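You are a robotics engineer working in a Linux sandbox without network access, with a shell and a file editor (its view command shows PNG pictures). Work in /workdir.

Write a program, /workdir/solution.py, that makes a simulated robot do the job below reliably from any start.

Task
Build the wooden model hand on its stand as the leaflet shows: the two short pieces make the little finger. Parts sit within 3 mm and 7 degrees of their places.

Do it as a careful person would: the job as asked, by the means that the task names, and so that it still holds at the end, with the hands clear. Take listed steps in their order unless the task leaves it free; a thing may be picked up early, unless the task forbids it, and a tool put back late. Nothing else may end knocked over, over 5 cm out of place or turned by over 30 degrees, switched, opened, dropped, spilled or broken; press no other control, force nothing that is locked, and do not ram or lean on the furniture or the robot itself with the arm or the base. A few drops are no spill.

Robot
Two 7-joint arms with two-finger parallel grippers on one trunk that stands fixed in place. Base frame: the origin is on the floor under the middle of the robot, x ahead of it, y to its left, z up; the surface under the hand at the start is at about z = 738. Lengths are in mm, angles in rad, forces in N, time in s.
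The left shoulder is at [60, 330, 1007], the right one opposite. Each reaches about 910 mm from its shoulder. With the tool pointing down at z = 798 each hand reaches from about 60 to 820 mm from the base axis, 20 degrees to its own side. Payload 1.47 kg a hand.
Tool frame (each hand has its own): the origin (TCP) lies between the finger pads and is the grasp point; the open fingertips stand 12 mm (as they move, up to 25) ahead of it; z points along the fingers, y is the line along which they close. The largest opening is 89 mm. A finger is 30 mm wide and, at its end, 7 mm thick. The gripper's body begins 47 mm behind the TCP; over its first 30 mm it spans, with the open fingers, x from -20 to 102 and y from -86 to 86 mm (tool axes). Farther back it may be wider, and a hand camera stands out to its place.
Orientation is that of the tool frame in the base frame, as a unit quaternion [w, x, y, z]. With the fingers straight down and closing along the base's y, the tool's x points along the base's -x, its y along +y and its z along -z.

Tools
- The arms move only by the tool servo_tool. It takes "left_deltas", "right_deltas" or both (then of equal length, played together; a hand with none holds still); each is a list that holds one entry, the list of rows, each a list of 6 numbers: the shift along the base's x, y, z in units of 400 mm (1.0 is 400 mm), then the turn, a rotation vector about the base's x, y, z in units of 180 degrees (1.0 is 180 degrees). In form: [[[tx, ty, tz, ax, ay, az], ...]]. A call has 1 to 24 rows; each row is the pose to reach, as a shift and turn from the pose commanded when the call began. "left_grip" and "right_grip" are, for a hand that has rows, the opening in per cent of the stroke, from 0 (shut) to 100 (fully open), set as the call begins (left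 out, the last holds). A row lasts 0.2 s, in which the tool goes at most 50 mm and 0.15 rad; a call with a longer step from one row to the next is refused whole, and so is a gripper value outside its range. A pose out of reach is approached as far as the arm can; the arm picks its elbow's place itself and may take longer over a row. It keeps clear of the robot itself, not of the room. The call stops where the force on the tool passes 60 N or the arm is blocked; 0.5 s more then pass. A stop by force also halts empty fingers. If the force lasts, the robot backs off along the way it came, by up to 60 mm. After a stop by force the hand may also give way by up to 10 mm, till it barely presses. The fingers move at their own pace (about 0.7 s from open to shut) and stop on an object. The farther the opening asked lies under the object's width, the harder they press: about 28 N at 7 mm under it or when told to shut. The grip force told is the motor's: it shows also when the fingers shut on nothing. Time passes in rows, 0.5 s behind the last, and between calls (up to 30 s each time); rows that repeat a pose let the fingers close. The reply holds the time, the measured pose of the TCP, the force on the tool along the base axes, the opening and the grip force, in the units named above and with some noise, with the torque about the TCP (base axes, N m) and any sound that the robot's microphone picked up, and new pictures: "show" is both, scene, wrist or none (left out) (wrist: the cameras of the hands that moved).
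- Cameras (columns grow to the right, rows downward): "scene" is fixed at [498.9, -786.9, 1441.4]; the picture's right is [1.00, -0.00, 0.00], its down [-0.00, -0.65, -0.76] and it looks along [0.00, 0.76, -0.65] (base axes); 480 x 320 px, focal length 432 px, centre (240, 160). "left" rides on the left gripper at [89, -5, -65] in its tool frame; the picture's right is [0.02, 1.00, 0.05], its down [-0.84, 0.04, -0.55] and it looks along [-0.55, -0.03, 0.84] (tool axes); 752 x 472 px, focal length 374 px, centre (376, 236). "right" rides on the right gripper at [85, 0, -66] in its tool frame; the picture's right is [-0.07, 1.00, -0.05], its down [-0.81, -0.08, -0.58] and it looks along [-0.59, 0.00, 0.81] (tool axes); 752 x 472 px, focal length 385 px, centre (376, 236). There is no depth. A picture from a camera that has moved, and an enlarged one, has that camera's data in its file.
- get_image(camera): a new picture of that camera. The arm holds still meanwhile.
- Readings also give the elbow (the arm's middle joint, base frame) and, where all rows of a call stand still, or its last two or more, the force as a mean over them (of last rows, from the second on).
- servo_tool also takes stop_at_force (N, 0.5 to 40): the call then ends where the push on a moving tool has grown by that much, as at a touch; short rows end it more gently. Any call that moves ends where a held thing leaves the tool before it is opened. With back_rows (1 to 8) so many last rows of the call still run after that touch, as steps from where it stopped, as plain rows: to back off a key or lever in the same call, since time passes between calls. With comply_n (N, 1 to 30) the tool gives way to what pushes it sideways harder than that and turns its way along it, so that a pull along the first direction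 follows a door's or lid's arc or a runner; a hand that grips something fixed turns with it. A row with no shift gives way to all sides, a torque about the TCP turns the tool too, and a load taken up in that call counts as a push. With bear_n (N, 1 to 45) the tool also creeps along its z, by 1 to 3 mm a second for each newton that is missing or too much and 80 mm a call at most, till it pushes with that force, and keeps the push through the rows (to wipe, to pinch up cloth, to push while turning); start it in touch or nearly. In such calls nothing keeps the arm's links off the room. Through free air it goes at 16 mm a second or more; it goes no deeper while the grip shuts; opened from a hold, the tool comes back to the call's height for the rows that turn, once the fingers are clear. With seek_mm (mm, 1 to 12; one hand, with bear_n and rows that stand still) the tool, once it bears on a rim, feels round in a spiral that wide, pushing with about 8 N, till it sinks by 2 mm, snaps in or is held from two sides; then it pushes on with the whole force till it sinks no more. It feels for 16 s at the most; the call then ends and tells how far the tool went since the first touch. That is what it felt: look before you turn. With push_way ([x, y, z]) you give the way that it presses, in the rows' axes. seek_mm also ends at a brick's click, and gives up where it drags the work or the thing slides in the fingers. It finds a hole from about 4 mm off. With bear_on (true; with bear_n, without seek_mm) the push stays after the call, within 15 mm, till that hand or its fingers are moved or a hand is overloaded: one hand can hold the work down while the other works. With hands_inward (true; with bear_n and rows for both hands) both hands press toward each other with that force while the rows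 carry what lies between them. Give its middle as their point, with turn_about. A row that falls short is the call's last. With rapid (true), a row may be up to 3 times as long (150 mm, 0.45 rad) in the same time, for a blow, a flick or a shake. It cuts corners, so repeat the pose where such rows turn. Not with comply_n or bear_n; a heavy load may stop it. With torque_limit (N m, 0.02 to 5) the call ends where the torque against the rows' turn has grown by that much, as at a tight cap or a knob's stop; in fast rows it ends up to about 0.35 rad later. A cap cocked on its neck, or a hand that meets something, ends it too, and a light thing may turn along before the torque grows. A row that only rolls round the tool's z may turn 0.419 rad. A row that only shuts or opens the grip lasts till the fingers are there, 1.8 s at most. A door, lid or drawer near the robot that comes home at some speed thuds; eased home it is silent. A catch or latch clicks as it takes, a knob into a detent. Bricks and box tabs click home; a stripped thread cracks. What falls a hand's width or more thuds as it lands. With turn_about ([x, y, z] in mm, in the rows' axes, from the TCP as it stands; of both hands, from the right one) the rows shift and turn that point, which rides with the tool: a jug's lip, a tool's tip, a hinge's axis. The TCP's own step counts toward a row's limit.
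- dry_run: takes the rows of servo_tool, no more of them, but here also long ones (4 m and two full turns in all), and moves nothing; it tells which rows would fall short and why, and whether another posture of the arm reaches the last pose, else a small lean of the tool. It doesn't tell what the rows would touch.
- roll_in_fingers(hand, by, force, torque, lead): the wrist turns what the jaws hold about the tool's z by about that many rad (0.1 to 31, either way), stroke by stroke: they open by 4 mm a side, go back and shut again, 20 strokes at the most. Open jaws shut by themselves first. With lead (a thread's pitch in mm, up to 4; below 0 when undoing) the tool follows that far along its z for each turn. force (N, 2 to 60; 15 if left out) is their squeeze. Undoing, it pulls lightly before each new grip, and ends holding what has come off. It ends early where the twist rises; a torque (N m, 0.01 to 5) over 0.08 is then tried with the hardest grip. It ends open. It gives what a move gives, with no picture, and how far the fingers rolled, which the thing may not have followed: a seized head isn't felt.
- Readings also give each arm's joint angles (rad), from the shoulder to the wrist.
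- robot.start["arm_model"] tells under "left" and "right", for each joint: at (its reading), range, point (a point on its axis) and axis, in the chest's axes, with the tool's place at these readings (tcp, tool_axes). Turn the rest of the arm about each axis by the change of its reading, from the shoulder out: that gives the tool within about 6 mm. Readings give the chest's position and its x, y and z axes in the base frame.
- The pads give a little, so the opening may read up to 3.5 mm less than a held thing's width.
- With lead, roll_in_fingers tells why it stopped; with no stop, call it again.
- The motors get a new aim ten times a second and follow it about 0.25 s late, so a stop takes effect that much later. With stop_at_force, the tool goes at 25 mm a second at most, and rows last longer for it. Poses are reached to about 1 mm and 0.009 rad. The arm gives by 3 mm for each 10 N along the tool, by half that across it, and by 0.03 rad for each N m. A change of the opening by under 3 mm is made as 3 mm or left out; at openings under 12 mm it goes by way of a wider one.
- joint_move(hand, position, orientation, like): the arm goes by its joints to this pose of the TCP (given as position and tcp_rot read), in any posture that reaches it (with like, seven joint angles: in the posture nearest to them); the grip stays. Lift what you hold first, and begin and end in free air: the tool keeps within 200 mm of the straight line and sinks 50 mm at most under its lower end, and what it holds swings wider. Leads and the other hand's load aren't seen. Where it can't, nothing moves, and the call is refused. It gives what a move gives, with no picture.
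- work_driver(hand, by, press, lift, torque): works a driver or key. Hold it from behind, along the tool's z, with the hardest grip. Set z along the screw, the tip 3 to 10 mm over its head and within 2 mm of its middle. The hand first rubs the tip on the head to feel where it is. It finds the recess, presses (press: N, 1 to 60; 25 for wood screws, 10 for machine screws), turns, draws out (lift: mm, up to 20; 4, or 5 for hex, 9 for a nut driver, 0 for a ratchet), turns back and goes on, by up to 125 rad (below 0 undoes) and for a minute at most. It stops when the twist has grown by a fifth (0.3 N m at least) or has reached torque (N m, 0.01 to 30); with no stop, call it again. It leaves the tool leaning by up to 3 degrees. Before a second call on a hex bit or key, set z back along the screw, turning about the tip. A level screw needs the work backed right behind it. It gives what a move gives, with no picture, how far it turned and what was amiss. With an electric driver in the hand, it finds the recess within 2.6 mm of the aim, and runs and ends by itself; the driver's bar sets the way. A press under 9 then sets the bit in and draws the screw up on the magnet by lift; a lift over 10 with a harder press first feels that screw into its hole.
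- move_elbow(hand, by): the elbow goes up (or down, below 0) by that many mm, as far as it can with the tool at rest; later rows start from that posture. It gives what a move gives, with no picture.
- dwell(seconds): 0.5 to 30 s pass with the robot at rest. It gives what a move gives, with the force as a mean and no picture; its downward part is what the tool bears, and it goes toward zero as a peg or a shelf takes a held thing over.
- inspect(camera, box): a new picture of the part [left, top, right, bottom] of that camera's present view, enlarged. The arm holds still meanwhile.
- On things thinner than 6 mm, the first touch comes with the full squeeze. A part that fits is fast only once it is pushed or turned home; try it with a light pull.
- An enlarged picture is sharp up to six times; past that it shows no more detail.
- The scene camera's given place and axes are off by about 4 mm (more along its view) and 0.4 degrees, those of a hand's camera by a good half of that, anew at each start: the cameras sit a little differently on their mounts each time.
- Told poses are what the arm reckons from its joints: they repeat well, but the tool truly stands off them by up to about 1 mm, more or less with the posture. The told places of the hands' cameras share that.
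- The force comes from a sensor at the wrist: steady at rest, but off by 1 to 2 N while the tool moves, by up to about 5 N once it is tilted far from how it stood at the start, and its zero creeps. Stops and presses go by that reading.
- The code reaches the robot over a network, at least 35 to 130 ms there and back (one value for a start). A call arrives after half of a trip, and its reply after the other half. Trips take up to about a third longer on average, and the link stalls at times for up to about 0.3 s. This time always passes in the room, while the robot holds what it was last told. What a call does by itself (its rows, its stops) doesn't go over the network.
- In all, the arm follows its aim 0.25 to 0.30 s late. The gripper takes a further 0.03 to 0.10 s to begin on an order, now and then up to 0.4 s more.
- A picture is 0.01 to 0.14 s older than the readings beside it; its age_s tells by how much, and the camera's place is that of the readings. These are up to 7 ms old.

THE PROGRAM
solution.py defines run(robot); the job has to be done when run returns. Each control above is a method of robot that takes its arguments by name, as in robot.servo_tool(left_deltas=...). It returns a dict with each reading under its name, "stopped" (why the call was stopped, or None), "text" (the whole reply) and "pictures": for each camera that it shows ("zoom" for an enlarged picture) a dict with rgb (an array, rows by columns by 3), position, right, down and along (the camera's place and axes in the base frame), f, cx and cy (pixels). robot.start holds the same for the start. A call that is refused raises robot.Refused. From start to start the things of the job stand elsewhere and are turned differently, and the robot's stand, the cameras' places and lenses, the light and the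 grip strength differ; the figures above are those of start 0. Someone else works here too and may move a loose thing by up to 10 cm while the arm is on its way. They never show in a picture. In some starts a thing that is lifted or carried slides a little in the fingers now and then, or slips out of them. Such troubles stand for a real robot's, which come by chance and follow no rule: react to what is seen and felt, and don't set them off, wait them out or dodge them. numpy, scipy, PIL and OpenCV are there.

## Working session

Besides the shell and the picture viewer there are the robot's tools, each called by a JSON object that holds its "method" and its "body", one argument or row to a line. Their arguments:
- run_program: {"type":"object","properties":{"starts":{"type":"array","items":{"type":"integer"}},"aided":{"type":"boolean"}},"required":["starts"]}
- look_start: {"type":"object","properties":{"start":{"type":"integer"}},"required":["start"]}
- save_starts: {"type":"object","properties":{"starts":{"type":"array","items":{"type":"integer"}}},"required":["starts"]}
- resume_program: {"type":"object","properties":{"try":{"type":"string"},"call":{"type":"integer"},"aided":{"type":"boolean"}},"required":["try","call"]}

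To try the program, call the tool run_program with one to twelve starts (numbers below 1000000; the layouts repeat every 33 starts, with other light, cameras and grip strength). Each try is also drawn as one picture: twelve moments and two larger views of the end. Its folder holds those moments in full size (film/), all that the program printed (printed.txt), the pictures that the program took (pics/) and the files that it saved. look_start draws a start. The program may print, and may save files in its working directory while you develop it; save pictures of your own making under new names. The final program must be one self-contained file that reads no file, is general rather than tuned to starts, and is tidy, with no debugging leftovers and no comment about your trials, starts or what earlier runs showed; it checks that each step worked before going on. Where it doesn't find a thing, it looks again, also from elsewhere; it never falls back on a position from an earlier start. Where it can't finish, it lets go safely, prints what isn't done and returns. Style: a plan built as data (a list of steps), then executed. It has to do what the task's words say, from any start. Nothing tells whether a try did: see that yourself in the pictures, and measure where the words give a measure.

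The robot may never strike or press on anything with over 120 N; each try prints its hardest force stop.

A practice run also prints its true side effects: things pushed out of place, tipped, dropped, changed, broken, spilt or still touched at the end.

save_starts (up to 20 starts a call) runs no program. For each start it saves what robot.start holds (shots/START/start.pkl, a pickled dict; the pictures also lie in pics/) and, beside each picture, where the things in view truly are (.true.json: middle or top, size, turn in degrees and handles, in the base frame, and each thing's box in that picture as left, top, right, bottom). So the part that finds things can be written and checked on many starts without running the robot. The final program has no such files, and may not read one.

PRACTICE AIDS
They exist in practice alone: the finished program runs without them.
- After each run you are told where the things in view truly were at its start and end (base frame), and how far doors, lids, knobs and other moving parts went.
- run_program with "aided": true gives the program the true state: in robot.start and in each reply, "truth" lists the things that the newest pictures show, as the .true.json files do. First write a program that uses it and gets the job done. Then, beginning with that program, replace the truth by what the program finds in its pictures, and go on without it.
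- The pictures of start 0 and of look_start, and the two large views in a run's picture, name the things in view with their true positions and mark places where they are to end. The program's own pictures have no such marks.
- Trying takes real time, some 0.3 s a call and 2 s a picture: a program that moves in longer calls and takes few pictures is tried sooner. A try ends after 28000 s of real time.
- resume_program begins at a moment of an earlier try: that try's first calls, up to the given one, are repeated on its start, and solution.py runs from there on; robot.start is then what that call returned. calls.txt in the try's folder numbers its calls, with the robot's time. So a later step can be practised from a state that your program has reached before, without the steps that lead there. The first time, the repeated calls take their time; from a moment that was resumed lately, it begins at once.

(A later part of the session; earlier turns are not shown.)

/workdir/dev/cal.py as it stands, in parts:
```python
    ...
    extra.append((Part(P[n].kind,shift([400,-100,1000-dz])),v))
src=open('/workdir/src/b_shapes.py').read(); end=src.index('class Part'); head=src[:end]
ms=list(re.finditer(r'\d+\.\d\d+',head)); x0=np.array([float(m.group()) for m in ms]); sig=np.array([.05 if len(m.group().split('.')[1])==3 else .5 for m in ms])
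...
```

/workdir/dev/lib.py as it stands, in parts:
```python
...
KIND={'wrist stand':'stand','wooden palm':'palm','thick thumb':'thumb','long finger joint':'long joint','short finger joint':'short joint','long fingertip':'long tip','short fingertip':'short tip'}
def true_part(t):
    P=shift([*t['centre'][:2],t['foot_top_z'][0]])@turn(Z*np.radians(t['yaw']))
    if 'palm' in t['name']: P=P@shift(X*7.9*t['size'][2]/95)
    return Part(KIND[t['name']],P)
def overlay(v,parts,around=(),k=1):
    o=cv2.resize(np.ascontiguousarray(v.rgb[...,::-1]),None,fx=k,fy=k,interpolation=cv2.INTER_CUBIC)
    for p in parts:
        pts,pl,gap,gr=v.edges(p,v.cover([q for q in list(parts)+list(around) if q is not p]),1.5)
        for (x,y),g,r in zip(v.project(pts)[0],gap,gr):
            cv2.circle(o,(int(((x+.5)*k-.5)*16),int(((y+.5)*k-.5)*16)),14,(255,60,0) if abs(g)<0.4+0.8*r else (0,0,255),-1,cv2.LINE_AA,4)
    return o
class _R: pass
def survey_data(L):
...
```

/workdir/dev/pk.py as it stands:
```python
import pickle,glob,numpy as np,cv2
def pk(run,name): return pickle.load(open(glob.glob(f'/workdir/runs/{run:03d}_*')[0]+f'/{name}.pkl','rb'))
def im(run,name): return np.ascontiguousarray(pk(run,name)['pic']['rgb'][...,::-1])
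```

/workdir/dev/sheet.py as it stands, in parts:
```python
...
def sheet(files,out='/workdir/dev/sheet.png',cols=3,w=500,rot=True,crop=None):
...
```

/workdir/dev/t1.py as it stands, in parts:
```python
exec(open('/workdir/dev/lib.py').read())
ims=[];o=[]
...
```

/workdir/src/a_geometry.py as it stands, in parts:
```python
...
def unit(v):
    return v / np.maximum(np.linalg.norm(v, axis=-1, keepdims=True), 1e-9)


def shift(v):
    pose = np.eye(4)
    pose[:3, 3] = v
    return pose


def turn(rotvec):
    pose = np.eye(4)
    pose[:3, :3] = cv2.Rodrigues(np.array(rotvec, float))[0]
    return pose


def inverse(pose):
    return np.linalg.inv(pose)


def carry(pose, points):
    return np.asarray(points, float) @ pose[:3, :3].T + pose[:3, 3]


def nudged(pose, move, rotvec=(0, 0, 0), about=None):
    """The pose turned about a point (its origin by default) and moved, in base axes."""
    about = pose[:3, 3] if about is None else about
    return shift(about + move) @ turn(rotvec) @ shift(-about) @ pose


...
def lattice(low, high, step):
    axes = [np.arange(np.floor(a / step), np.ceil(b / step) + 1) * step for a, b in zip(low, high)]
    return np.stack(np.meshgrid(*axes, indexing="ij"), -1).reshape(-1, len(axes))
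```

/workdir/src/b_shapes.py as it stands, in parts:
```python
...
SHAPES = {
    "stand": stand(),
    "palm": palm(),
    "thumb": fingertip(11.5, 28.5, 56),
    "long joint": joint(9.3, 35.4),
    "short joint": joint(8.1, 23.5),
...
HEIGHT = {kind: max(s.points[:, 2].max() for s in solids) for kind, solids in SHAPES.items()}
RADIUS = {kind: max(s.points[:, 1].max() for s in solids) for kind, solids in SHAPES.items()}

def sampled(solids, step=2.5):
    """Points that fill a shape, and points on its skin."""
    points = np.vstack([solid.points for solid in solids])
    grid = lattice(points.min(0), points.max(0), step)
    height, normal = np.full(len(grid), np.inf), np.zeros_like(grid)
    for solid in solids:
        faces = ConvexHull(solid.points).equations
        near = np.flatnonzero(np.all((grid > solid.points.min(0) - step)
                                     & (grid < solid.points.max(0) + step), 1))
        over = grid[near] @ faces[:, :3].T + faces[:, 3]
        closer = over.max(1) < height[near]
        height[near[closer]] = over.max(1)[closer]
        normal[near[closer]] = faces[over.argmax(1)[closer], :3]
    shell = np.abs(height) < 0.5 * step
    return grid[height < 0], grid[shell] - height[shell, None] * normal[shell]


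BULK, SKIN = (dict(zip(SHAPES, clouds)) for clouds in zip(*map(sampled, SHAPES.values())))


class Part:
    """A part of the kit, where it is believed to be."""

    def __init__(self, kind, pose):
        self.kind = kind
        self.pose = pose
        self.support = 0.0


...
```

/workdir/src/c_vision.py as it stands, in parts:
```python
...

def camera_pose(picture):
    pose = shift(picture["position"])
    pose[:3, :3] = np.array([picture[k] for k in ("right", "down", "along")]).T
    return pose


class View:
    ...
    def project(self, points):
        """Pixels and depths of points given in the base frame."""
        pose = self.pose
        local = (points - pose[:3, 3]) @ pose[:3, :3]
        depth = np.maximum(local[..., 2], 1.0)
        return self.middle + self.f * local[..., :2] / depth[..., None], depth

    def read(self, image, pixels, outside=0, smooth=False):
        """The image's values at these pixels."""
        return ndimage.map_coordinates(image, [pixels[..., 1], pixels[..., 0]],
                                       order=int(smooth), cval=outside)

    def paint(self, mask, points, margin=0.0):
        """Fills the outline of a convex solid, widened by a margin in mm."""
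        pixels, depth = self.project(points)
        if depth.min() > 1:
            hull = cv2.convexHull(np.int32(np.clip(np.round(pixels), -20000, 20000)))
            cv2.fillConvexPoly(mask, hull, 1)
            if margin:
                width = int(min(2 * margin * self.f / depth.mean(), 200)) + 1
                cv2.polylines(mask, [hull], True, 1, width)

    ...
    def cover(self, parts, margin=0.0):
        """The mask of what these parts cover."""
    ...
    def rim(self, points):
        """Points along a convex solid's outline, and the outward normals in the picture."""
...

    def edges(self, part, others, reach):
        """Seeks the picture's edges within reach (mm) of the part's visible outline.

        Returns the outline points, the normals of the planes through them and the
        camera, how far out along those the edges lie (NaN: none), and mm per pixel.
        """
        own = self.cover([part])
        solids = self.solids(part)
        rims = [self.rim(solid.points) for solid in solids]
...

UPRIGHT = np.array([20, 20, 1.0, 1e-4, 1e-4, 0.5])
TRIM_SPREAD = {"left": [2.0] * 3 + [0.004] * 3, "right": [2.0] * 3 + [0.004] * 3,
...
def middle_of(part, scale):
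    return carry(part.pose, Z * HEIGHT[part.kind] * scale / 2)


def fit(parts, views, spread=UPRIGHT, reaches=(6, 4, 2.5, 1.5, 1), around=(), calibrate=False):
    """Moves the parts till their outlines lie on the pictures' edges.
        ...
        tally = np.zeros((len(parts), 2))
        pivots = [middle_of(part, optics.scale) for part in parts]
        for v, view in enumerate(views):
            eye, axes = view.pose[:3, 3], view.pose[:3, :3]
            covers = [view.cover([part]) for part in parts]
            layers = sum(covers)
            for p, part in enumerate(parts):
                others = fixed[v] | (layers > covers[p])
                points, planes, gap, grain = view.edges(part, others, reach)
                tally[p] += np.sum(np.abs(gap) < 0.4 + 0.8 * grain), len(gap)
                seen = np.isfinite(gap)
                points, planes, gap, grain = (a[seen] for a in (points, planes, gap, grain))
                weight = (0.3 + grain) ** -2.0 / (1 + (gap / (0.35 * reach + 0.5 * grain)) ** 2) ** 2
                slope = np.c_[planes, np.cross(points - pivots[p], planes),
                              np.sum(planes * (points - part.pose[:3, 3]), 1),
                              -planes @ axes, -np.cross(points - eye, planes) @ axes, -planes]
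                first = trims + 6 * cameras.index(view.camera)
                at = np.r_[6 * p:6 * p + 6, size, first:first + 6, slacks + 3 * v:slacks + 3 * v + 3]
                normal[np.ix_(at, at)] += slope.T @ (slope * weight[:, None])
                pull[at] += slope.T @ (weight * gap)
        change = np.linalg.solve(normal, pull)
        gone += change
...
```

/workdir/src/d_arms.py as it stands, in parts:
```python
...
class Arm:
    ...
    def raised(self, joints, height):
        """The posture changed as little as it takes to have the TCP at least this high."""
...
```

View /workdir/dev/sheet.png

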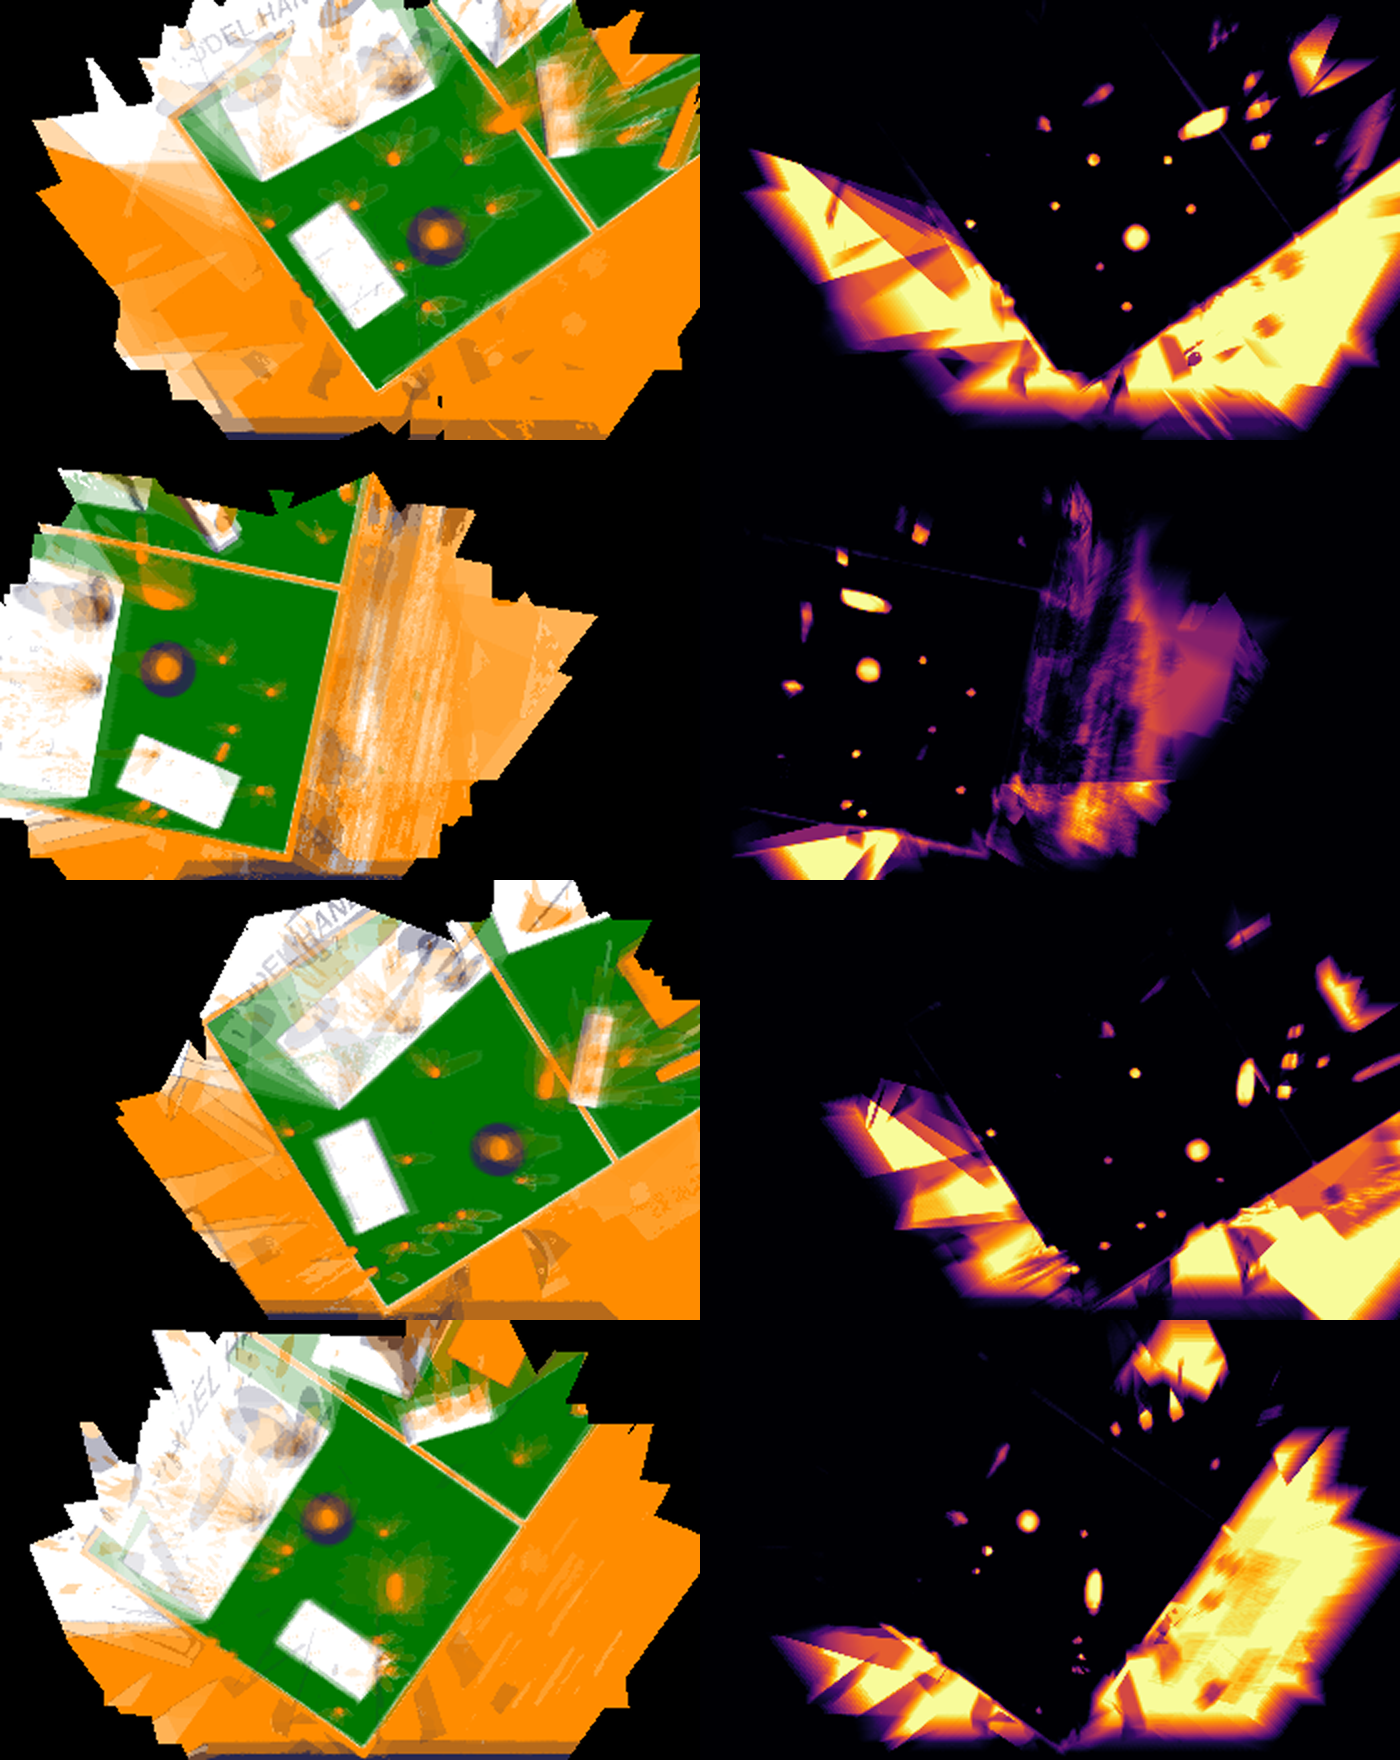

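```bash
cd /workdir
python3 - <<'EOF'
s=open('src/c_vision.py').read()
a=s.index('    def edges(self'); b=s.index('UPRIGHT =')
s=s[:a]+'''    def outline(self, part, others):
        """The part's outline as far as it is in sight: points, normals and looks."""
        solids = self.solids(part)
        rims = [self.rim(solid.points) for solid in solids]
        points, normals = (np.vstack(column) for column in zip(*rims))
        looks = np.concatenate([[s.look] * len(rim[0]) for s, rim in zip(solids, rims)])
        pixels = self.project(points)[0]
        beyond = pixels + 2.5 * normals
        blocked = self.hidden | others
        clear = (self.read(blocked, beyond, 1) | self.read(blocked, pixels - normals, 1)) == 0
        clear &= self.read(self.cover([part]), beyond) == 0
        return points[clear], normals[clear], looks[clear]

    def edges(self, part, others, reach):
        """Seeks the picture's edges within reach (mm) of the part's outline."""
        points, normals, looks = self.outline(part, others)
        if not len(points):
            return None
        pixels, depth = self.project(points)
        grain = depth / self.f
        span = int(np.clip(reach / grain.mean(), 2, 120)) + 1
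        steps = np.arange(-span - 2, span + 3)
        line = pixels[:, None] + steps[:, None] * normals[:, None]
        values = np.array([self.read(image, line, np.nan, True)
                           for image in (self.warmth, self.redness, self.light)])
        values[:, self.read(self.hidden, line) > 0] = np.nan
        values[2] = 0.2 * np.log(values[2] + 20)
        drops = np.nan_to_num(values[..., 1:-3] - values[..., 3:-1]
                              + 0.5 * (values[..., :-4] - values[..., 4:]))
        dark = (looks == "dark")[:, None]
        wood = values[0] > 0.055
        blended = wood[:, 4:] & (drops[0] < 0.1) & ~dark
        drop = np.where(dark, drops[1], drops[0])
        drop = np.where(blended, np.linalg.norm(drops, axis=0), drop)
        middle, before, after = drop[:, 1:-1], drop[:, :-2], drop[:, 2:]
        peak = (middle >= before) & (middle > after) & (middle > 0.045) & (dark | wood[:, 1:-5])
        merit = peak * np.minimum(middle, np.where(blended[:, 1:-1], 0.08, 0.25))
        merit *= np.exp(-(steps[3:-3] / span) ** 2)
        best = (np.arange(len(points)), merit.argmax(1))
        bend = np.minimum(before[best] - 2 * middle[best] + after[best], -1e-9)
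        offset = steps[3:-3][best[1]] + 0.5 * (before[best] - after[best]) / bend
        trust = (merit[best] > 0) * np.where(blended[:, 1:-1][best], 0.3, 1.0)
        expected = np.where(wood[:, span + 4] & wood[:, span + 1] & ~dark[:, 0], 0.3, 1.0)
        planes = np.c_[normals, -np.sum(normals * (pixels - self.middle), 1) / self.f]
        gap = np.where(trust > 0, offset, 0) * grain / np.linalg.norm(planes, axis=1)
        return Edges(points, unit(planes) @ self.pose[:3, :3].T, gap, grain, trust,
                     np.maximum(expected, trust))


'''+s[b:]
s=s.replace('''def camera_pose(picture):''','''# Outline points, the normals of the planes through them and the camera, how far out
# along those the edge lies, mm per pixel, how sure the edge is and how sure it should be.
Edges = namedtuple("Edges", "points planes gap grain trust expected")


def camera_pose(picture):''')
a=s.index('                points, planes, gap, grain = view.edges'); b=s.index('                slope = np.c_[planes')
s=s[:a]+'''                edges = view.edges(part, others, reach)
                if edges is None:
                    continue
                points, planes, gap, grain, trust, expected = edges
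                tally[p] += trust @ np.exp(-(gap / (0.6 + 0.7 * grain)) ** 2), expected.sum()
                weight = trust / ((0.3 + grain) * (1 + (gap / (0.35 * reach + 0.5 * grain)) ** 2)) ** 2
'''+s[b:]
open('src/c_vision.py','w').write(s)

s=open('src/b_shapes.py').read()
a=s.index('def sampled'); b=s.index('class Part')
s=s[:a]+'''def sampled(solids, step=2.5):
    """Points on a shape's skin, and a few in its wood and in the air around it."""
    points = np.vstack([solid.points for solid in solids])
    grid = lattice(points.min(0) - 9, points.max(0) + 9, step)
    height, normal = np.full(len(grid), np.inf), np.zeros_like(grid)
    wooden = np.zeros(len(grid), bool)
    for solid in solids:
        faces = ConvexHull(solid.points).equations
        near = np.flatnonzero(np.all((grid > solid.points.min(0) - 9)
                                     & (grid < solid.points.max(0) + 9), 1))
        over = np.float32(grid[near]) @ np.float32(faces[:, :3].T) + np.float32(faces[:, 3])
        closer = over.max(1) < height[near]
        height[near[closer]] = over.max(1)[closer]
        normal[near[closer]] = faces[over.argmax(1)[closer], :3]
        wooden[near[closer]] = solid.look != "dark"
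    shell = np.abs(height) < 0.5 * step
    some = np.random.default_rng(0).permutation
    return (grid[shell] - height[shell, None] * normal[shell],
            some(grid[wooden & (height < -1)])[:150],
            some(grid[wooden & (height > 4) & (height < 9)])[:200])


SKIN, INSIDE, AROUND = (dict(zip(SHAPES, clouds)) for clouds in zip(*map(sampled, SHAPES.values())))
PIECES = ("thumb", "long joint", "short joint", "long tip", "short tip")


'''+s[b:]
open('src/b_shapes.py','w').write(s)
s=open('dev/lib.py').read()
a=s.index('        pts,pl,gap,gr='); b=s.index('    return o')
s=s[:a]+'''        e=v.edges(p,v.cover([q for q in list(parts)+list(around) if q is not p]),1.5)
        if e is None: continue
        for (x,y),g,r,t in zip(v.project(e.points)[0],e.gap,e.grain,e.trust):
            cv2.circle(o,(int(((x+.5)*k-.5)*16),int(((y+.5)*k-.5)*16)),14,((255,60,0) if t>.5 else (255,255,0)) if t and abs(g)<0.4+0.8*r else (0,0,255),-1,cv2.LINE_AA,4)
'''+s[b:]
open('dev/lib.py','w').write(s)
EOF
cat > src/e_survey.py <<'EOF'
# --------------------------------------------- finding what is on the table

WOOD, MAT, PALE, DARK = range(4)
CELL = 4.0
GRID_LOW = np.array([180.0, -600.0])
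GRID_SIZE = (220, 350)
BOARD_HEIGHT = 12.0
LEAFLET_LEAN = np.radians(35)
LOOSE = np.array([20, 20, 2.0, 0.15, 0.15, 0.5])


def summed(views, images, z):
    """The sum of the views' images, laid on the cells of a level plane."""
    plane = np.array([[0, CELL, GRID_LOW[0]], [CELL, 0, GRID_LOW[1]], [0, 0, z], [0, 0, 1]])
    total = 0
    for view, image in zip(views, images):
        lens = np.array([[view.f, 0, view.middle[0]], [0, view.f, view.middle[1]], [0, 0, 1]])
        total += cv2.warpPerspective(image, lens @ inverse(view.pose)[:3] @ plane, GRID_SIZE[::-1],
                                     flags=cv2.INTER_LINEAR | cv2.WARP_INVERSE_MAP)
    return total


def shares(views, stuffs, z):
    """For each cell of a level plane, the share of the views that show each stuff there."""
    counts = summed(views, stuffs, z)
    seen = counts.sum(2, keepdims=True)
    return counts / np.maximum(seen, 1) * (seen > 2.5)


def table_height(views, guess):
    """The height at which the views agree best on where the mat shows."""
    stuffs = [view.stuffs() for view in views]
    heights = guess + np.arange(-36, 37, 2.0)
    mats = [shares(views, stuffs, z)[..., MAT] for z in heights]
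    return heights[np.argmax([np.sum(np.square(np.gradient(mat))) for mat in mats])]


def places_of(cells):
    return GRID_LOW + CELL * np.asarray(cells)


def peaks(image, blur, count):
    """The places of an image's highest peaks."""
    image = ndimage.gaussian_filter(image, blur / CELL)
    tops = np.argwhere((image == ndimage.maximum_filter(image, 5)) & (image > 0.02 * image.max()))
    return places_of(tops[np.argsort(-image[tuple(tops.T)])[:count]])


def spins(count):
    return [turn(2 * np.pi * k / count * Z) for k in range(count)]


def stands_upright(part):
    return part.pose[2, 2] > 0.95


def freedom(part):
    return UPRIGHT if stands_upright(part) else LOOSE


class Survey:
    """What a set of whole pictures from several sides shows on the table."""

    def __init__(self, views, table):
        self.views, self.table = views, table
        self.optics = views[0].optics
        stuffs = [view.stuffs() for view in views]
        self.ground = shares(views, stuffs, table)
        self.raised = shares(views, stuffs, table + BOARD_HEIGHT)
        mat = ndimage.binary_opening(self.ground[..., MAT] > 0.6, iterations=2)
        top = np.zeros(GRID_SIZE, np.uint8)
        if mat.any():
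            cv2.fillConvexPoly(top, cv2.convexHull(np.int32(np.argwhere(mat)[:, ::-1])), 1)
        self.inland = ndimage.binary_erosion(top, iterations=8)
        self.leaflets = self.find_leaflets()
        top = ndimage.binary_dilation(top, iterations=4) & ~self.under_leaflets()
        votes = [np.dstack([cv2.erode(1.6 * s[..., MAT] + 0.8 * (s[..., PALE] + s[..., DARK]), None),
                            s.sum(2)]) for s in stuffs]
        layers = [summed(views, votes, table + h) for h in np.arange(0, 245, CELL)]
        self.wood = np.dstack([np.exp(-a[..., 0]) * (a[..., 1] > 2.5) * top for a in layers])
        self.parts = []

    def find_leaflets(self):
        """The lower edges of the leaflets, as (middle, way to the back, half width)."""
        pale = ndimage.gaussian_filter(self.ground[..., PALE] - self.ground[..., MAT], 1.0)
        slope = np.dstack(np.gradient(pale))
        border = (np.linalg.norm(slope, axis=2) > 0.15) & (np.abs(pale) < 0.4)
        border &= ndimage.maximum_filter(pale, 7) > 0.5
        points, ways = places_of(np.argwhere(border)), unit(slope[border])
        behind = ndimage.map_coordinates(self.ground[..., MAT],
                                         ((points + 135 * ways - GRID_LOW) / CELL).T, order=0)
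        points, ways = points[behind < 0.35], ways[behind < 0.35]
        found = []
        for _ in range(4):
            if len(points) < 40:
                break
            lines = [(np.abs((points - p) @ w) < 6) & (ways @ w > 0.95)
                     for p, w in zip(points[::3], ways[::3])]
            line = max(lines, key=np.sum)
            edge, way = points[line], unit(ways[line].mean(0))
            points, ways = points[~line], ways[~line]
            along = np.linalg.svd(edge - edge.mean(0), full_matrices=False)[2][0]
            way = unit(way - (way @ along) * along)
            low, high = np.percentile((edge - edge.mean(0)) @ along, [1, 99])
            middle = edge.mean(0) + along * (low + high) / 2
            face = np.r_[middle + 150 * np.tan(LEAFLET_LEAN) * way, self.table + 150]
            face = face + np.outer(np.linspace(-40, 40, 17), np.r_[along, 0])
            warmth = np.concatenate([v.read(v.warmth, v.project(face)[0], np.nan) for v in self.views])
            warmth = warmth[np.isfinite(warmth)]
            if high - low > 80 and (len(warmth) < 17 or np.mean(np.abs(warmth) < 0.05) > 0.4):
                found.append((middle, way, (high - low) / 2 + 12))
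        return found

    def under_leaflets(self):
        places = places_of(np.dstack(np.indices(GRID_SIZE)))
        under = np.zeros(GRID_SIZE, bool)
        for middle, way, half in self.leaflets:
            under |= ((places - middle) @ way > 0) & (np.abs((places - middle) @ (way[::-1] * [1, -1])) < half)
        return under

    def wood_at(self, points):
        cells = (points - np.r_[GRID_LOW, self.table]) / CELL
        return ndimage.map_coordinates(self.wood, np.moveaxis(cells, -1, 0), order=0)

    def likeness(self, kind, poses):
        """How much more wood there is inside the part than around it, at each pose."""
        inside, around = (
            self.wood_at(probes[kind] * self.optics.scale @ poses[:, :3, :3].transpose(0, 2, 1)
                         + poses[:, None, :3, 3]).mean(1) for probes in (INSIDE, AROUND))
        return inside - around

    def guesses(self, kind, place):
        """The likeliest poses of a part near a place, upright and lying, with their likeness."""
        scale = self.optics.scale
        large = kind not in PIECES
        lying = [shift(RADIUS[kind] * scale * Z) @ turn(side * np.pi / 2 * X)
                 @ shift(-HEIGHT[kind] * scale / 2 * Z) for side in ((1, -1) if large else (1,))]
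        rests = spins(24 if large else 1)
        if kind != "stand":
            rests += [spin @ rest for spin in spins(24) for rest in lying]
        row, column = np.int32((place - GRID_LOW) / CELL)
        below = self.raised[max(row - 4, 0):row + 5, max(column - 4, 0):column + 5]
        levels = [0, BOARD_HEIGHT * scale][:1 + (below[..., [PALE, DARK]].sum(2).mean() > 0.25)]
        offsets = lattice([-2, -2], [2, 2], 1) * (4 if large else 2)
        spots = [shift([*place + offset, self.table + level])
                 for offset in offsets for level in (levels[:1] if large else levels)]
        poses = (np.array(spots)[:, None] @ np.array(rests)).reshape(-1, 4, 4)
        likeness = self.likeness(kind, poses)
        pose = poses[likeness.argmax()]
        middle = carry(pose, HEIGHT[kind] * scale / 2 * Z)
        upright = pose[2, 2] > 0.5
        if large or not upright:
            return [pose, nudged(pose, 0 * Z, np.pi * Z, middle)], likeness.max()
        return [shift([*pose[:2, 3], self.table + level]) for level in levels], likeness.max()

    def match(self, kind, place):
        """The part that fits the pictures best at this place, or None."""
        poses, likeness = self.guesses(kind, place)
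        if likeness < 0.2:
            return None
        tries = [Part(kind, pose) for pose in poses]
        for part in tries:
            fit([part], self.views, freedom(part), (5, 3, 2, 2), self.parts)
            part.likeness = self.likeness(kind, part.pose[None])[0]
        return max(tries, key=lambda part: part.support)

    def accept(self, part):
        """Notes a part as found and takes its wood out of the search."""
        self.parts.append(part)
        skin = carry(part.pose, SKIN[part.kind] * self.optics.scale)
        cells = np.round((skin - np.r_[GRID_LOW, self.table]) / CELL).astype(int)
        low = np.maximum(cells.min(0) - 4, 0)
        block = self.wood[tuple(slice(a, b) for a, b in zip(low, cells.max(0) + 5))]
        mask = np.zeros(block.shape, bool)
        mask[tuple(np.clip(cells - low, 0, np.array(block.shape) - 1).T)] = True
        block[ndimage.binary_fill_holes(ndimage.binary_dilation(mask))] = 0

    def find_large(self, kind):
        column = self.wood[..., 2:16].mean(2)
        if kind == "stand":
            column = column * ndimage.gaussian_filter(self.raised[..., DARK], 25 / CELL)
        found = [self.match(kind, place) for place in peaks(column, 14, 3 if kind == "stand" else 8)]
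        return max(filter(None, found), key=lambda part: part.support, default=None)

    def find_pieces(self):
        column = self.wood[..., 2:12].mean(2)
        return [(place, {kind: self.match(kind, place) for kind in PIECES})
                for place in peaks(column - ndimage.gaussian_filter(column, 14 / CELL), 5, 24)]


EOF
cat > dev/t2.py <<'EOF'
exec(open('/workdir/dev/lib.py').read())
for L in map(int,sys.argv[1:]):
    views,T,arms=survey_data(L); hv=[v for v in views if v.camera!='scene']; op=hv[0].optics
    tp=[t for t in T if t['name'] in KIND]; t0=time.time()
    z=table_height(hv,738); S=Survey(hv,z); t1=time.time()
    st=S.find_large('stand'); S.accept(st); pa=S.find_large('palm'); t2=time.time()
    fit([st,pa],hv,[20,20,6,1e-4,1e-4,.5],(6,4,3,2,2,1.5),calibrate=True)
    tr={KIND[t['name']]:t for t in tp}
    print('L',L,'scale',round(op.scale,3),round(tr['palm']['size'][0]/102.3,3),[((p.pose[:3,3]-true_part(tr[p.kind]).pose[:3,3]).round(1).tolist(),round(p.support,2).item()) for p in (st,pa)],op.trim['left'][:3],op.trim['right'][:3])
    S=Survey(hv,pa.pose[2,3]); S.accept(st); S.accept(pa); t3=time.time()
    for place,m in S.find_pieces():
        t=min(T,key=lambda t:np.linalg.norm(t['centre'][:2]-place)); d=np.linalg.norm(t['centre'][:2]-place)
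        if any(m.values()) or d<12: print('   ',place,(t['name'] if d<15 else '-').ljust(19),' '.join('%3d/%2d%s'%(100*p.support,100*p.likeness,' ' if stands_upright(p) else 'L') if p else '   -   ' for p in m.values()))
    print('  times',np.diff([t0,t1,t2,t3,time.time()]))
EOF
python3 dev/t2.py 1 9 21
```

```text
L 1 scale 1.038 1.065 [([-1.1, 0.3, 0.5], 0.53), ([-3.7, 2.4, 1.4], 0.6)] [ 1.15 -0.57  0.47] [-0.31  0.31 -1.82]
    [ 640. -184.] long finger joint    47/72   69/98   30/76L  41/97   38/80 
    [644.  88.] long fingertip       34/76   69/94   48/82   59/97   39/86 
    [ 736. -140.] long fingertip       32/80   74/88   54/82   64/97   49/87 
    [608. 256.] long fingertip       37/85   67/91   28/82L  54/91   44/86 
    [444. -56.] long finger joint    43/73   66/97   41/79L  41/93   37/80 
    [736.  12.] thick thumb          46/89   45/70   35/79L  41/72   17/64L
    [452. 180.] long finger joint    43/69   34/68L  24/72L  45/75   35/63L
    [ 776. -324.] grooved post         33/66   24/67L  39/65L  23/52   27/55L
    [484. 204.] short fingertip      36/58   52/74   42/69L  49/73   55/70 
    [ 900. -304.] sight stem           31/57   41/80   34/66L  33/65   41/64 
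    [524.  -4.] short finger joint   20/43   50/86   59/98   49/71   41/97 
    [ 840. -316.] grooved post         32/50   27/54L  26/62L  16/47L  24/53L
    [272.  40.] -                     3/48   10/50L  13/39L  13/55L  13/62L
    [516. 232.] -                    34/53L  38/53L  42/59L  53/61L  56/53L
    [388. 140.] -                    19/52   30/58L  32/54L  49/46L  48/38L
    [504. 224.] -                    42/51L  43/64L  39/56L  55/59L  56/51L
    [300.  72.] -                    29/55L  29/54L  22/58L  33/65L  25/63L
    [400. 148.] -                    28/44L  35/52L  34/57L  49/54L  47/43L
    [ 776. -440.] -                    28/42   32/66L  25/75L  36/61   38/71 
    [372. 128.] -                    32/31L  37/40L  36/54L  52/41L  52/38L
    [344. 108.] -                    14/47L  31/53L  31/51L  46/43L  42/39L
    [ 404. -148.] -                    32/45L  29/46L  26/53L  36/59L  23/64L
    [328.  96.] -                    22/48L  34/45L  34/49L  45/48L  49/41L
    [ 392. -132.] -                    30/49L  35/48L  34/55L  50/42L  45/40L
  times [ 1.98  2.78  1.57 14.36]
L 9 scale 1.002 1.026 [([0.7, 0.2, 1.4], 0.65), ([0.2, -1.5, 2.2], 0.57)] [1.52 3.6  1.6 ] [-1.04 -2.01 -0.64]
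    [816. 512.] thick thumb          58/76   30/73L  30/74L  44/64   24/67L
    [552. 256.] long finger joint    35/62   78/96   50/71   45/85   36/91 
    [616. 352.] long fingertip       28/57   63/86   64/90   72/83   45/91 
    [308. 472.] long fingertip       35/68   70/76   50/78   56/87   54/92 
    [324. 508.] long finger joint    34/40   60/59   46/83   47/70   54/79 
    [268. 456.] -                    42/57L  22/45L  23/63L  44/67L  48/58L
    [260. 412.] -                    45/56L  24/64L  22/57L  27/62L  28/59L
    [252. 352.] -                    36/54L  34/57L   9/66L  46/56L  43/58L
    [756. 512.] -                    22/29   26/43   25/54   22/31   25/64 
    [476. 332.] short finger joint   13/36   43/76   77/99   52/58   44/92 
    [852. 152.] peep sight           33/34   49/62   43/57   45/47   34/53 
    [344. 204.] -                     7/29   25/63L  29/26L  28/51L  38/53L
    [936. 100.] -                    19/45L  30/71L  37/78L  25/60L  25/66L
    [284. 512.] -                    32/52L  32/50L  29/58L  40/66L  41/63L
    [288. 540.] -                    33/45L  32/47L  28/54L  38/52L  46/61L
    [304. 616.] -                    27/47L  32/51L  30/68L  49/55L  53/47L
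    [308. 632.] -                    25/46L  29/50L  31/73L  46/60L  58/48L
    [316. 672.] -                    23/29L  31/55L  38/72L  37/45L  55/36L
    [300. 596.] -                    32/47L  26/48L  30/67L  44/57L  50/58L
    [296. 580.] -                    32/44L  31/51L  30/66L  48/50L  51/44L
    [916.  76.] -                    12/24L  23/27   25/31   28/29   35/20 
    [884. 404.] -                      -       -       -      9/21    6/13 
    [748. 112.] -                      -     12/27L   5/27   18/27L   9/25 
    [424. 356.] short fingertip      16/22L  33/63L  57/92L  49/62L  57/78L
  times [ 1.92  2.22  1.49 13.06]
L 21 scale 0.961 0.948 [([313.6, -225.9, 3.7], 0.04), ([-0.5, 0.3, -0.7], 0.81)] [1.08 1.7  1.63] [-1.56  0.86  1.83]
    [628.  28.] long finger joint    34/68   81/98   53/82   48/94   42/91 
    [ 792. -356.] -                    12/64   35/52L  35/62L  39/69L  46/59L
    [ 484. -140.] -                    15/63   19/70   36/64L  19/76   23/76 
    [ 768. -232.] peep sight           39/57   46/79   49/64   35/69   32/74 
    [372. -60.] -                    11/57   44/51L  34/66L  29/57L  44/47L
    [416.  44.] long finger joint    38/54   74/76   54/61   47/74   48/66 
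    [ 640. -252.] -                    15/48   22/54L  27/58L  30/50L  29/56L
    [288.   4.] -                    47/44L  44/44L  19/48L  50/57L  44/57L
    [356.  44.] long finger joint    24/42   62/59   61/53   47/59   51/60 
    [ 428. -100.] -                    30/46L  36/51L  40/60L  55/62L  53/60L
    [384.  32.] long fingertip       24/39   40/50   38/50   64/58   35/55 
    [ 996. -144.] -                    16/42    4/23    6/34   14/ 1    5/38 
    [ 988. -116.] -                    10/15     -       -     16/23   21/20 
    [212.  68.] -                    17/32L  25/56L  28/69L  30/66L  42/72L
    [960. -56.] -                     5/15    3/15     -      8/40    0/ 4 
    [ 740. -324.] -                    25/40L  27/45L  20/56L  31/45L  39/31L
    [ 700. -296.] -                    16/39L  30/49L  30/55L  35/47L  41/46L
    [ 724. -312.] -                    24/39L  32/41L  26/52L  33/43L  42/36L
    [ 672. -276.] -                    16/38L  27/42L  20/51L  31/45L  38/35L
    [ 508. -160.] -                    33/39L  39/49L  27/64L  47/55L  52/40L
    [ 684. -284.] -                    21/39L  29/39L  22/45L  33/50L  42/36L
    [ 592. -220.] -                    18/26L  12/30L  15/40L  30/23L  16/35L
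    [244.  28.] -                    33/45L  34/56L  31/64L  36/59L  36/53L
    [ 604. -228.] -                    21/26L  11/18L  16/32L  19/38L  20/37L
  times [ 1.9   2.49  1.42 15.48]
```

```bash
cd /workdir && cat > dev/t1.py <<'EOF'
exec(open('/workdir/dev/lib.py').read())
L=1
views,T,arms=survey_data(L); hv=[v for v in views if v.camera!='scene']; op=hv[0].optics
P=[true_part(t) for t in T if t['name'] in KIND]; op.scale=1.065
fit(P,hv,UPRIGHT,(5,3,2,2,2,2),calibrate=True)
print(op.scale,op.trim,[(p.kind,round(p.support,2).item()) for p in P],[v.slack.round(1) for v in hv])
ims=[]
sel=[P[0],P[1],*[p for p in P if np.linalg.norm(p.pose[:2,3]-[455,181])<9],*[p for p in P if np.linalg.norm(p.pose[:2,3]-[647,87])<9]]
for p in sel:
  for v in hv[2:]:
    o=overlay(v,P,k=4); c,d=v.project(middle_of(p,1.06)); h=int(4*v.f/d*(65 if p.kind in('stand','palm') else 40)); 
    ims.append(cv2.resize(cv2.getRectSubPix(o,(2*h,2*h),tuple((c*4).tolist())),(200,200),interpolation=cv2.INTER_AREA))
sheet(ims,cols=8,w=200,rot=False)
EOF
python3 dev/t1.py
```

```text
1.0792523955969877 {'left': array([ 2.14, -0.37,  1.69, -0.  , -0.  ,  0.  ]), 'right': array([ 0.5 , -0.37,  0.05,  0.  , -0.  ,  0.  ]), 'scene': array([0., 0., 0., 0., 0., 0.])} [('stand', 0.33), ('palm', 0.72), ('long joint', 0.78), ('long tip', 0.69), ('long joint', 0.75), ('long tip', 0.7), ('long joint', 0.66), ('long tip', 0.77), ('short joint', 0.68), ('short tip', 0.67), ('thumb', 0.54)] [array([ 0.1, -0.2,  0.2]), array([-0.2,  0.2, -0. ]), array([-0.5, -0. , -0.3]), array([ 0.2, -0.3, -0.1]), array([ 0. ,  0.2, -0.1]), array([ 0.1, -0.1, -0.3]), array([0.1, 0.2, 0.1]), array([ 0.1, -0.2,  0.2]), array([ 0.3,  0. , -0. ]), array([-0.2,  0.2, -0.1])]
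```

View /workdir/dev/sheet.png

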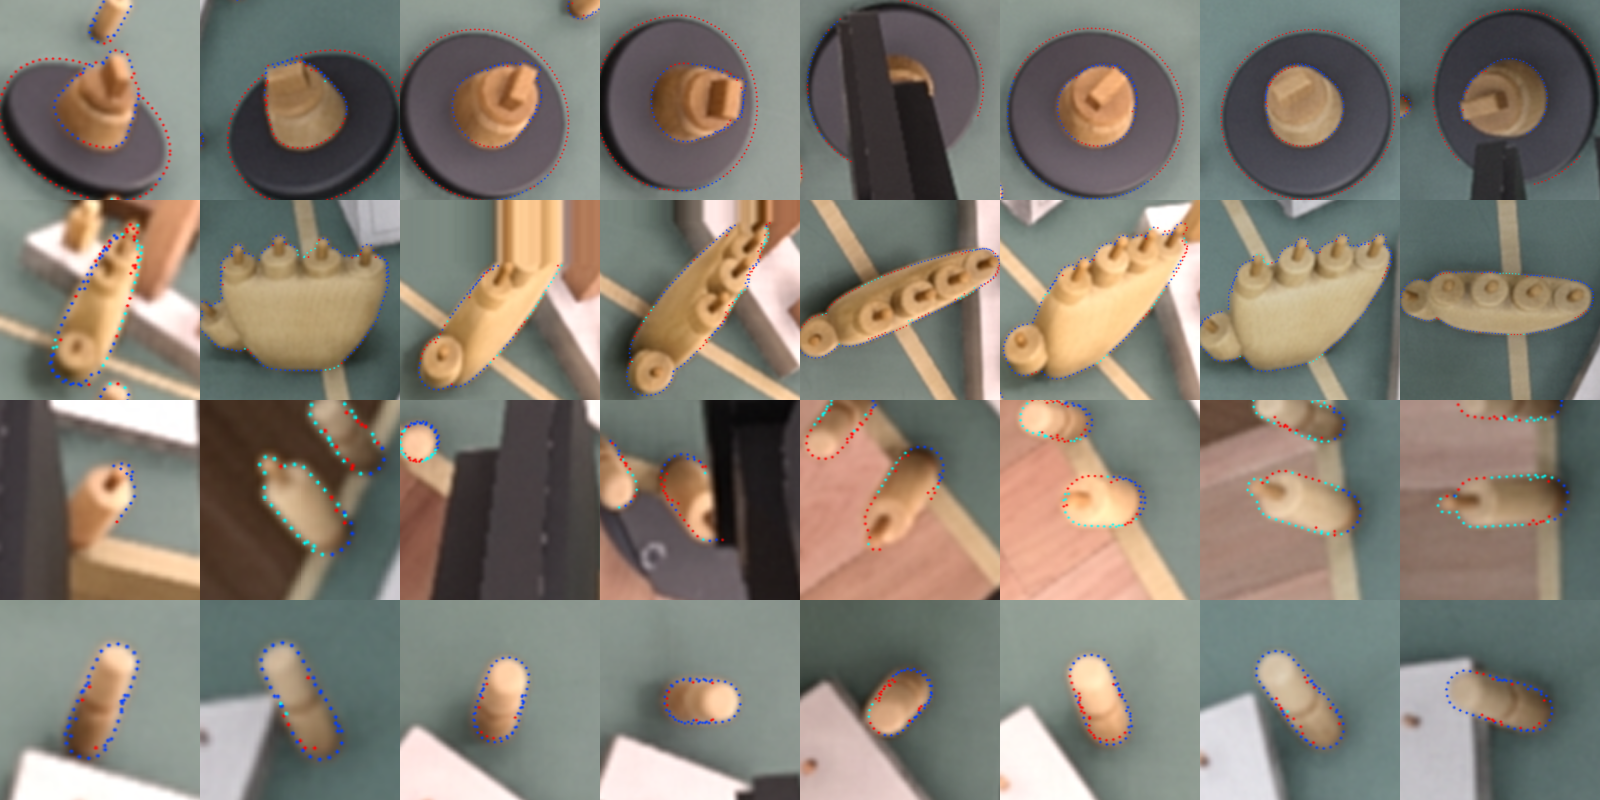

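```bash
cd /workdir && python3 - <<'EOF'
s=open('src/c_vision.py').read()
s=s.replace('''            hull = cv2.convexHull(np.int32(np.clip(np.round(pixels), -20000, 20000)))
            cv2.fillConvexPoly(mask, hull, 1)
''','''            hull = cv2.convexHull(np.int32(np.clip(np.round(pixels), -20000, 20000)))
            cv2.fillConvexPoly(mask, hull, 1)
''')
s=s.replace("        clear &= self.read(self.cover([part]), beyond) == 0\n","        clear &= (self.read(self.cover([part]), pixels + 1.5 * normals) == 0) | (looks == \"peg\")\n")
a=s.index('        dark = (looks == "dark")'); b=s.index('        middle, before, after =')
s=s[:a]+'''        dark, pegs = (looks == "dark")[:, None], (looks == "peg")[:, None]
        wood = values[0] > 0.055
        on_wood = wood[:, 4:] & (drops[0] < 0.1) & ~dark
        blended = on_wood & ~pegs
        drop = np.select([dark, blended, on_wood],
                         [drops[1] - drops[2], np.linalg.norm(drops, axis=0), drops[0] - drops[2]],
                         drops[0])
'''+s[b:]
s=s.replace("wood[:, span + 4] & wood[:, span + 1] & ~dark[:, 0]","wood[:, span + 4] & wood[:, span + 1] & (looks == \"wood\")")
open('src/c_vision.py','w').write(s)
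s=open('src/e_survey.py').read()
s=s.replace('''            column = column * ndimage.gaussian_filter(self.raised[..., DARK], 25 / CELL)
''','''            ring = np.abs(np.hypot(*np.indices((25, 25)) - 12) * CELL - 40) < 6
            column = column * ndimage.percentile_filter(1 - self.raised[..., MAT] - self.raised[..., WOOD],
                                                        30, footprint=ring)
''')
open('src/e_survey.py','w').write(s)
EOF
sed -i 's/(6,4,3,2,2,1.5)/(7,6,5,4,3,3,2,2)/' dev/t2.py; python3 dev/t2.py 1 21 | awk '!/\] -  / || /  [5-9][0-9]\//'
```

```text
L 1 scale 1.062 1.065 [([-1.1, 0.1, -0.6], 0.76), ([-1.8, 1.1, 0.3], 0.69)] [ 2.17 -0.05  0.68] [ 1.18  0.53 -0.81]
    [ 736. -140.] long fingertip       28/70   60/93   52/83   80/98   51/91 
    [ 640. -184.] long finger joint    35/70   79/98   26/77L  43/96   42/88 
    [644.  88.] long fingertip       28/74   58/95   44/83   73/99   43/87 
    [444. -56.] long finger joint    31/69   77/98   33/71L  39/94   41/80 
    [608. 256.] long fingertip       34/76   57/90   21/81L  67/95   42/86 
    [736.  12.] thick thumb          52/88   27/77   26/80L  45/68   17/67L
    [452. 180.] long finger joint    39/66   29/65L  22/69L  51/74   39/70L
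    [484. 204.] short fingertip      37/60   34/72   21/68L  47/71   43/62L
    [ 776. -324.] grooved post         37/68   22/48L  24/67L  22/50   24/44L
    [524.  -4.] short finger joint   18/42   44/86   69/99   51/70   46/98 
    [ 896. -304.] sight stem           31/56   30/84   15/65L  26/53   43/67 
    [ 840. -316.] grooved post         36/58   11/45L  26/63L  13/46L  18/54L
    [404. 152.] -                    17/42   26/53L  24/64L  48/59L  53/55L
    [516. 232.] -                    39/51L  26/57L  26/62L  52/58L  57/64L
    [376. 132.] -                    41/37L  26/52L  26/62L  56/53L  50/49L
    [504. 224.] -                    43/53L  36/50L  29/61L  55/57L  56/64L
    [ 404. -144.] -                    33/43L  29/51L  24/62L  52/57L  50/64L
    [360. 120.] -                    37/32L  31/51L  26/60L  53/55L  51/45L
    [332. 100.] -                    11/53   28/51L  23/56L  47/59L  50/40L
    [ 372. -100.] -                    33/50L  28/59L  26/59L  53/58L  48/65L
    [ 436. -188.] -                    33/46L  27/52L  23/70L  47/54L  51/67L
  times [ 1.82  2.79  1.6  14.26]
L 21 scale 0.958 0.948 [([-280.8, -98.1, 5.9], 0.09), ([-0.4, 0.3, -0.4], 0.84)] [1.66 1.88 1.95] [-1.47  1.04  1.87]
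    [628.  28.] long finger joint    29/66   83/99   48/86   51/95   42/91 
    [ 768. -232.] peep sight           39/57   41/80   26/65L  34/70   46/69 
    [ 484. -140.] -                    12/53   33/51L  25/63L  19/72   56/49L
    [288.   4.] -                    50/47L  33/50L  10/50L  52/57L  46/53L
    [308. -12.] -                    47/44L  33/49L   8/63L  51/54L  38/54L
    [ 428. -100.] -                    36/43L  27/51L  28/59L  59/62L  53/51L
    [212.  64.] -                    22/30L  28/39L  25/67L  40/54L  50/53L
    [420.  40.] long finger joint      -       -       -     48/28     -   
    [ 508. -160.] -                    31/39L  26/53L  18/62L  43/52L  54/37L
  times [ 1.92  2.27  1.48 15.73]
```

```bash
cd /workdir && cat > dev/t3.py <<'EOF'
exec(open('/workdir/dev/lib.py').read())
ims=[]
for L in range(33):
    views,T,arms=survey_data(L); hv=[v for v in views if v.camera!='scene']
    z=[t for t in T if t['name']=='wooden palm'][0]['foot_top_z'][0]
    S=Survey(hv,z+1)
    col=np.array([[0,140,255],[0,120,0],[255,255,255],[80,40,40]]); o=np.uint8(S.ground@col)
    for m,w,h in S.leaflets:
        a=w[::-1]*[1,-1]; f=lambda p:tuple(np.int32((p-GRID_LOW)/CELL)[::-1].tolist())
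        cv2.line(o,f(m-h*a),f(m+h*a),(0,0,255),2); cv2.line(o,f(m),f(m+50*w),(255,0,0),2)
    ims.append(o)
sheet(ims,cols=6,w=270,rot=True)
EOF
python3 dev/t3.py
```

```text
(no output)
```

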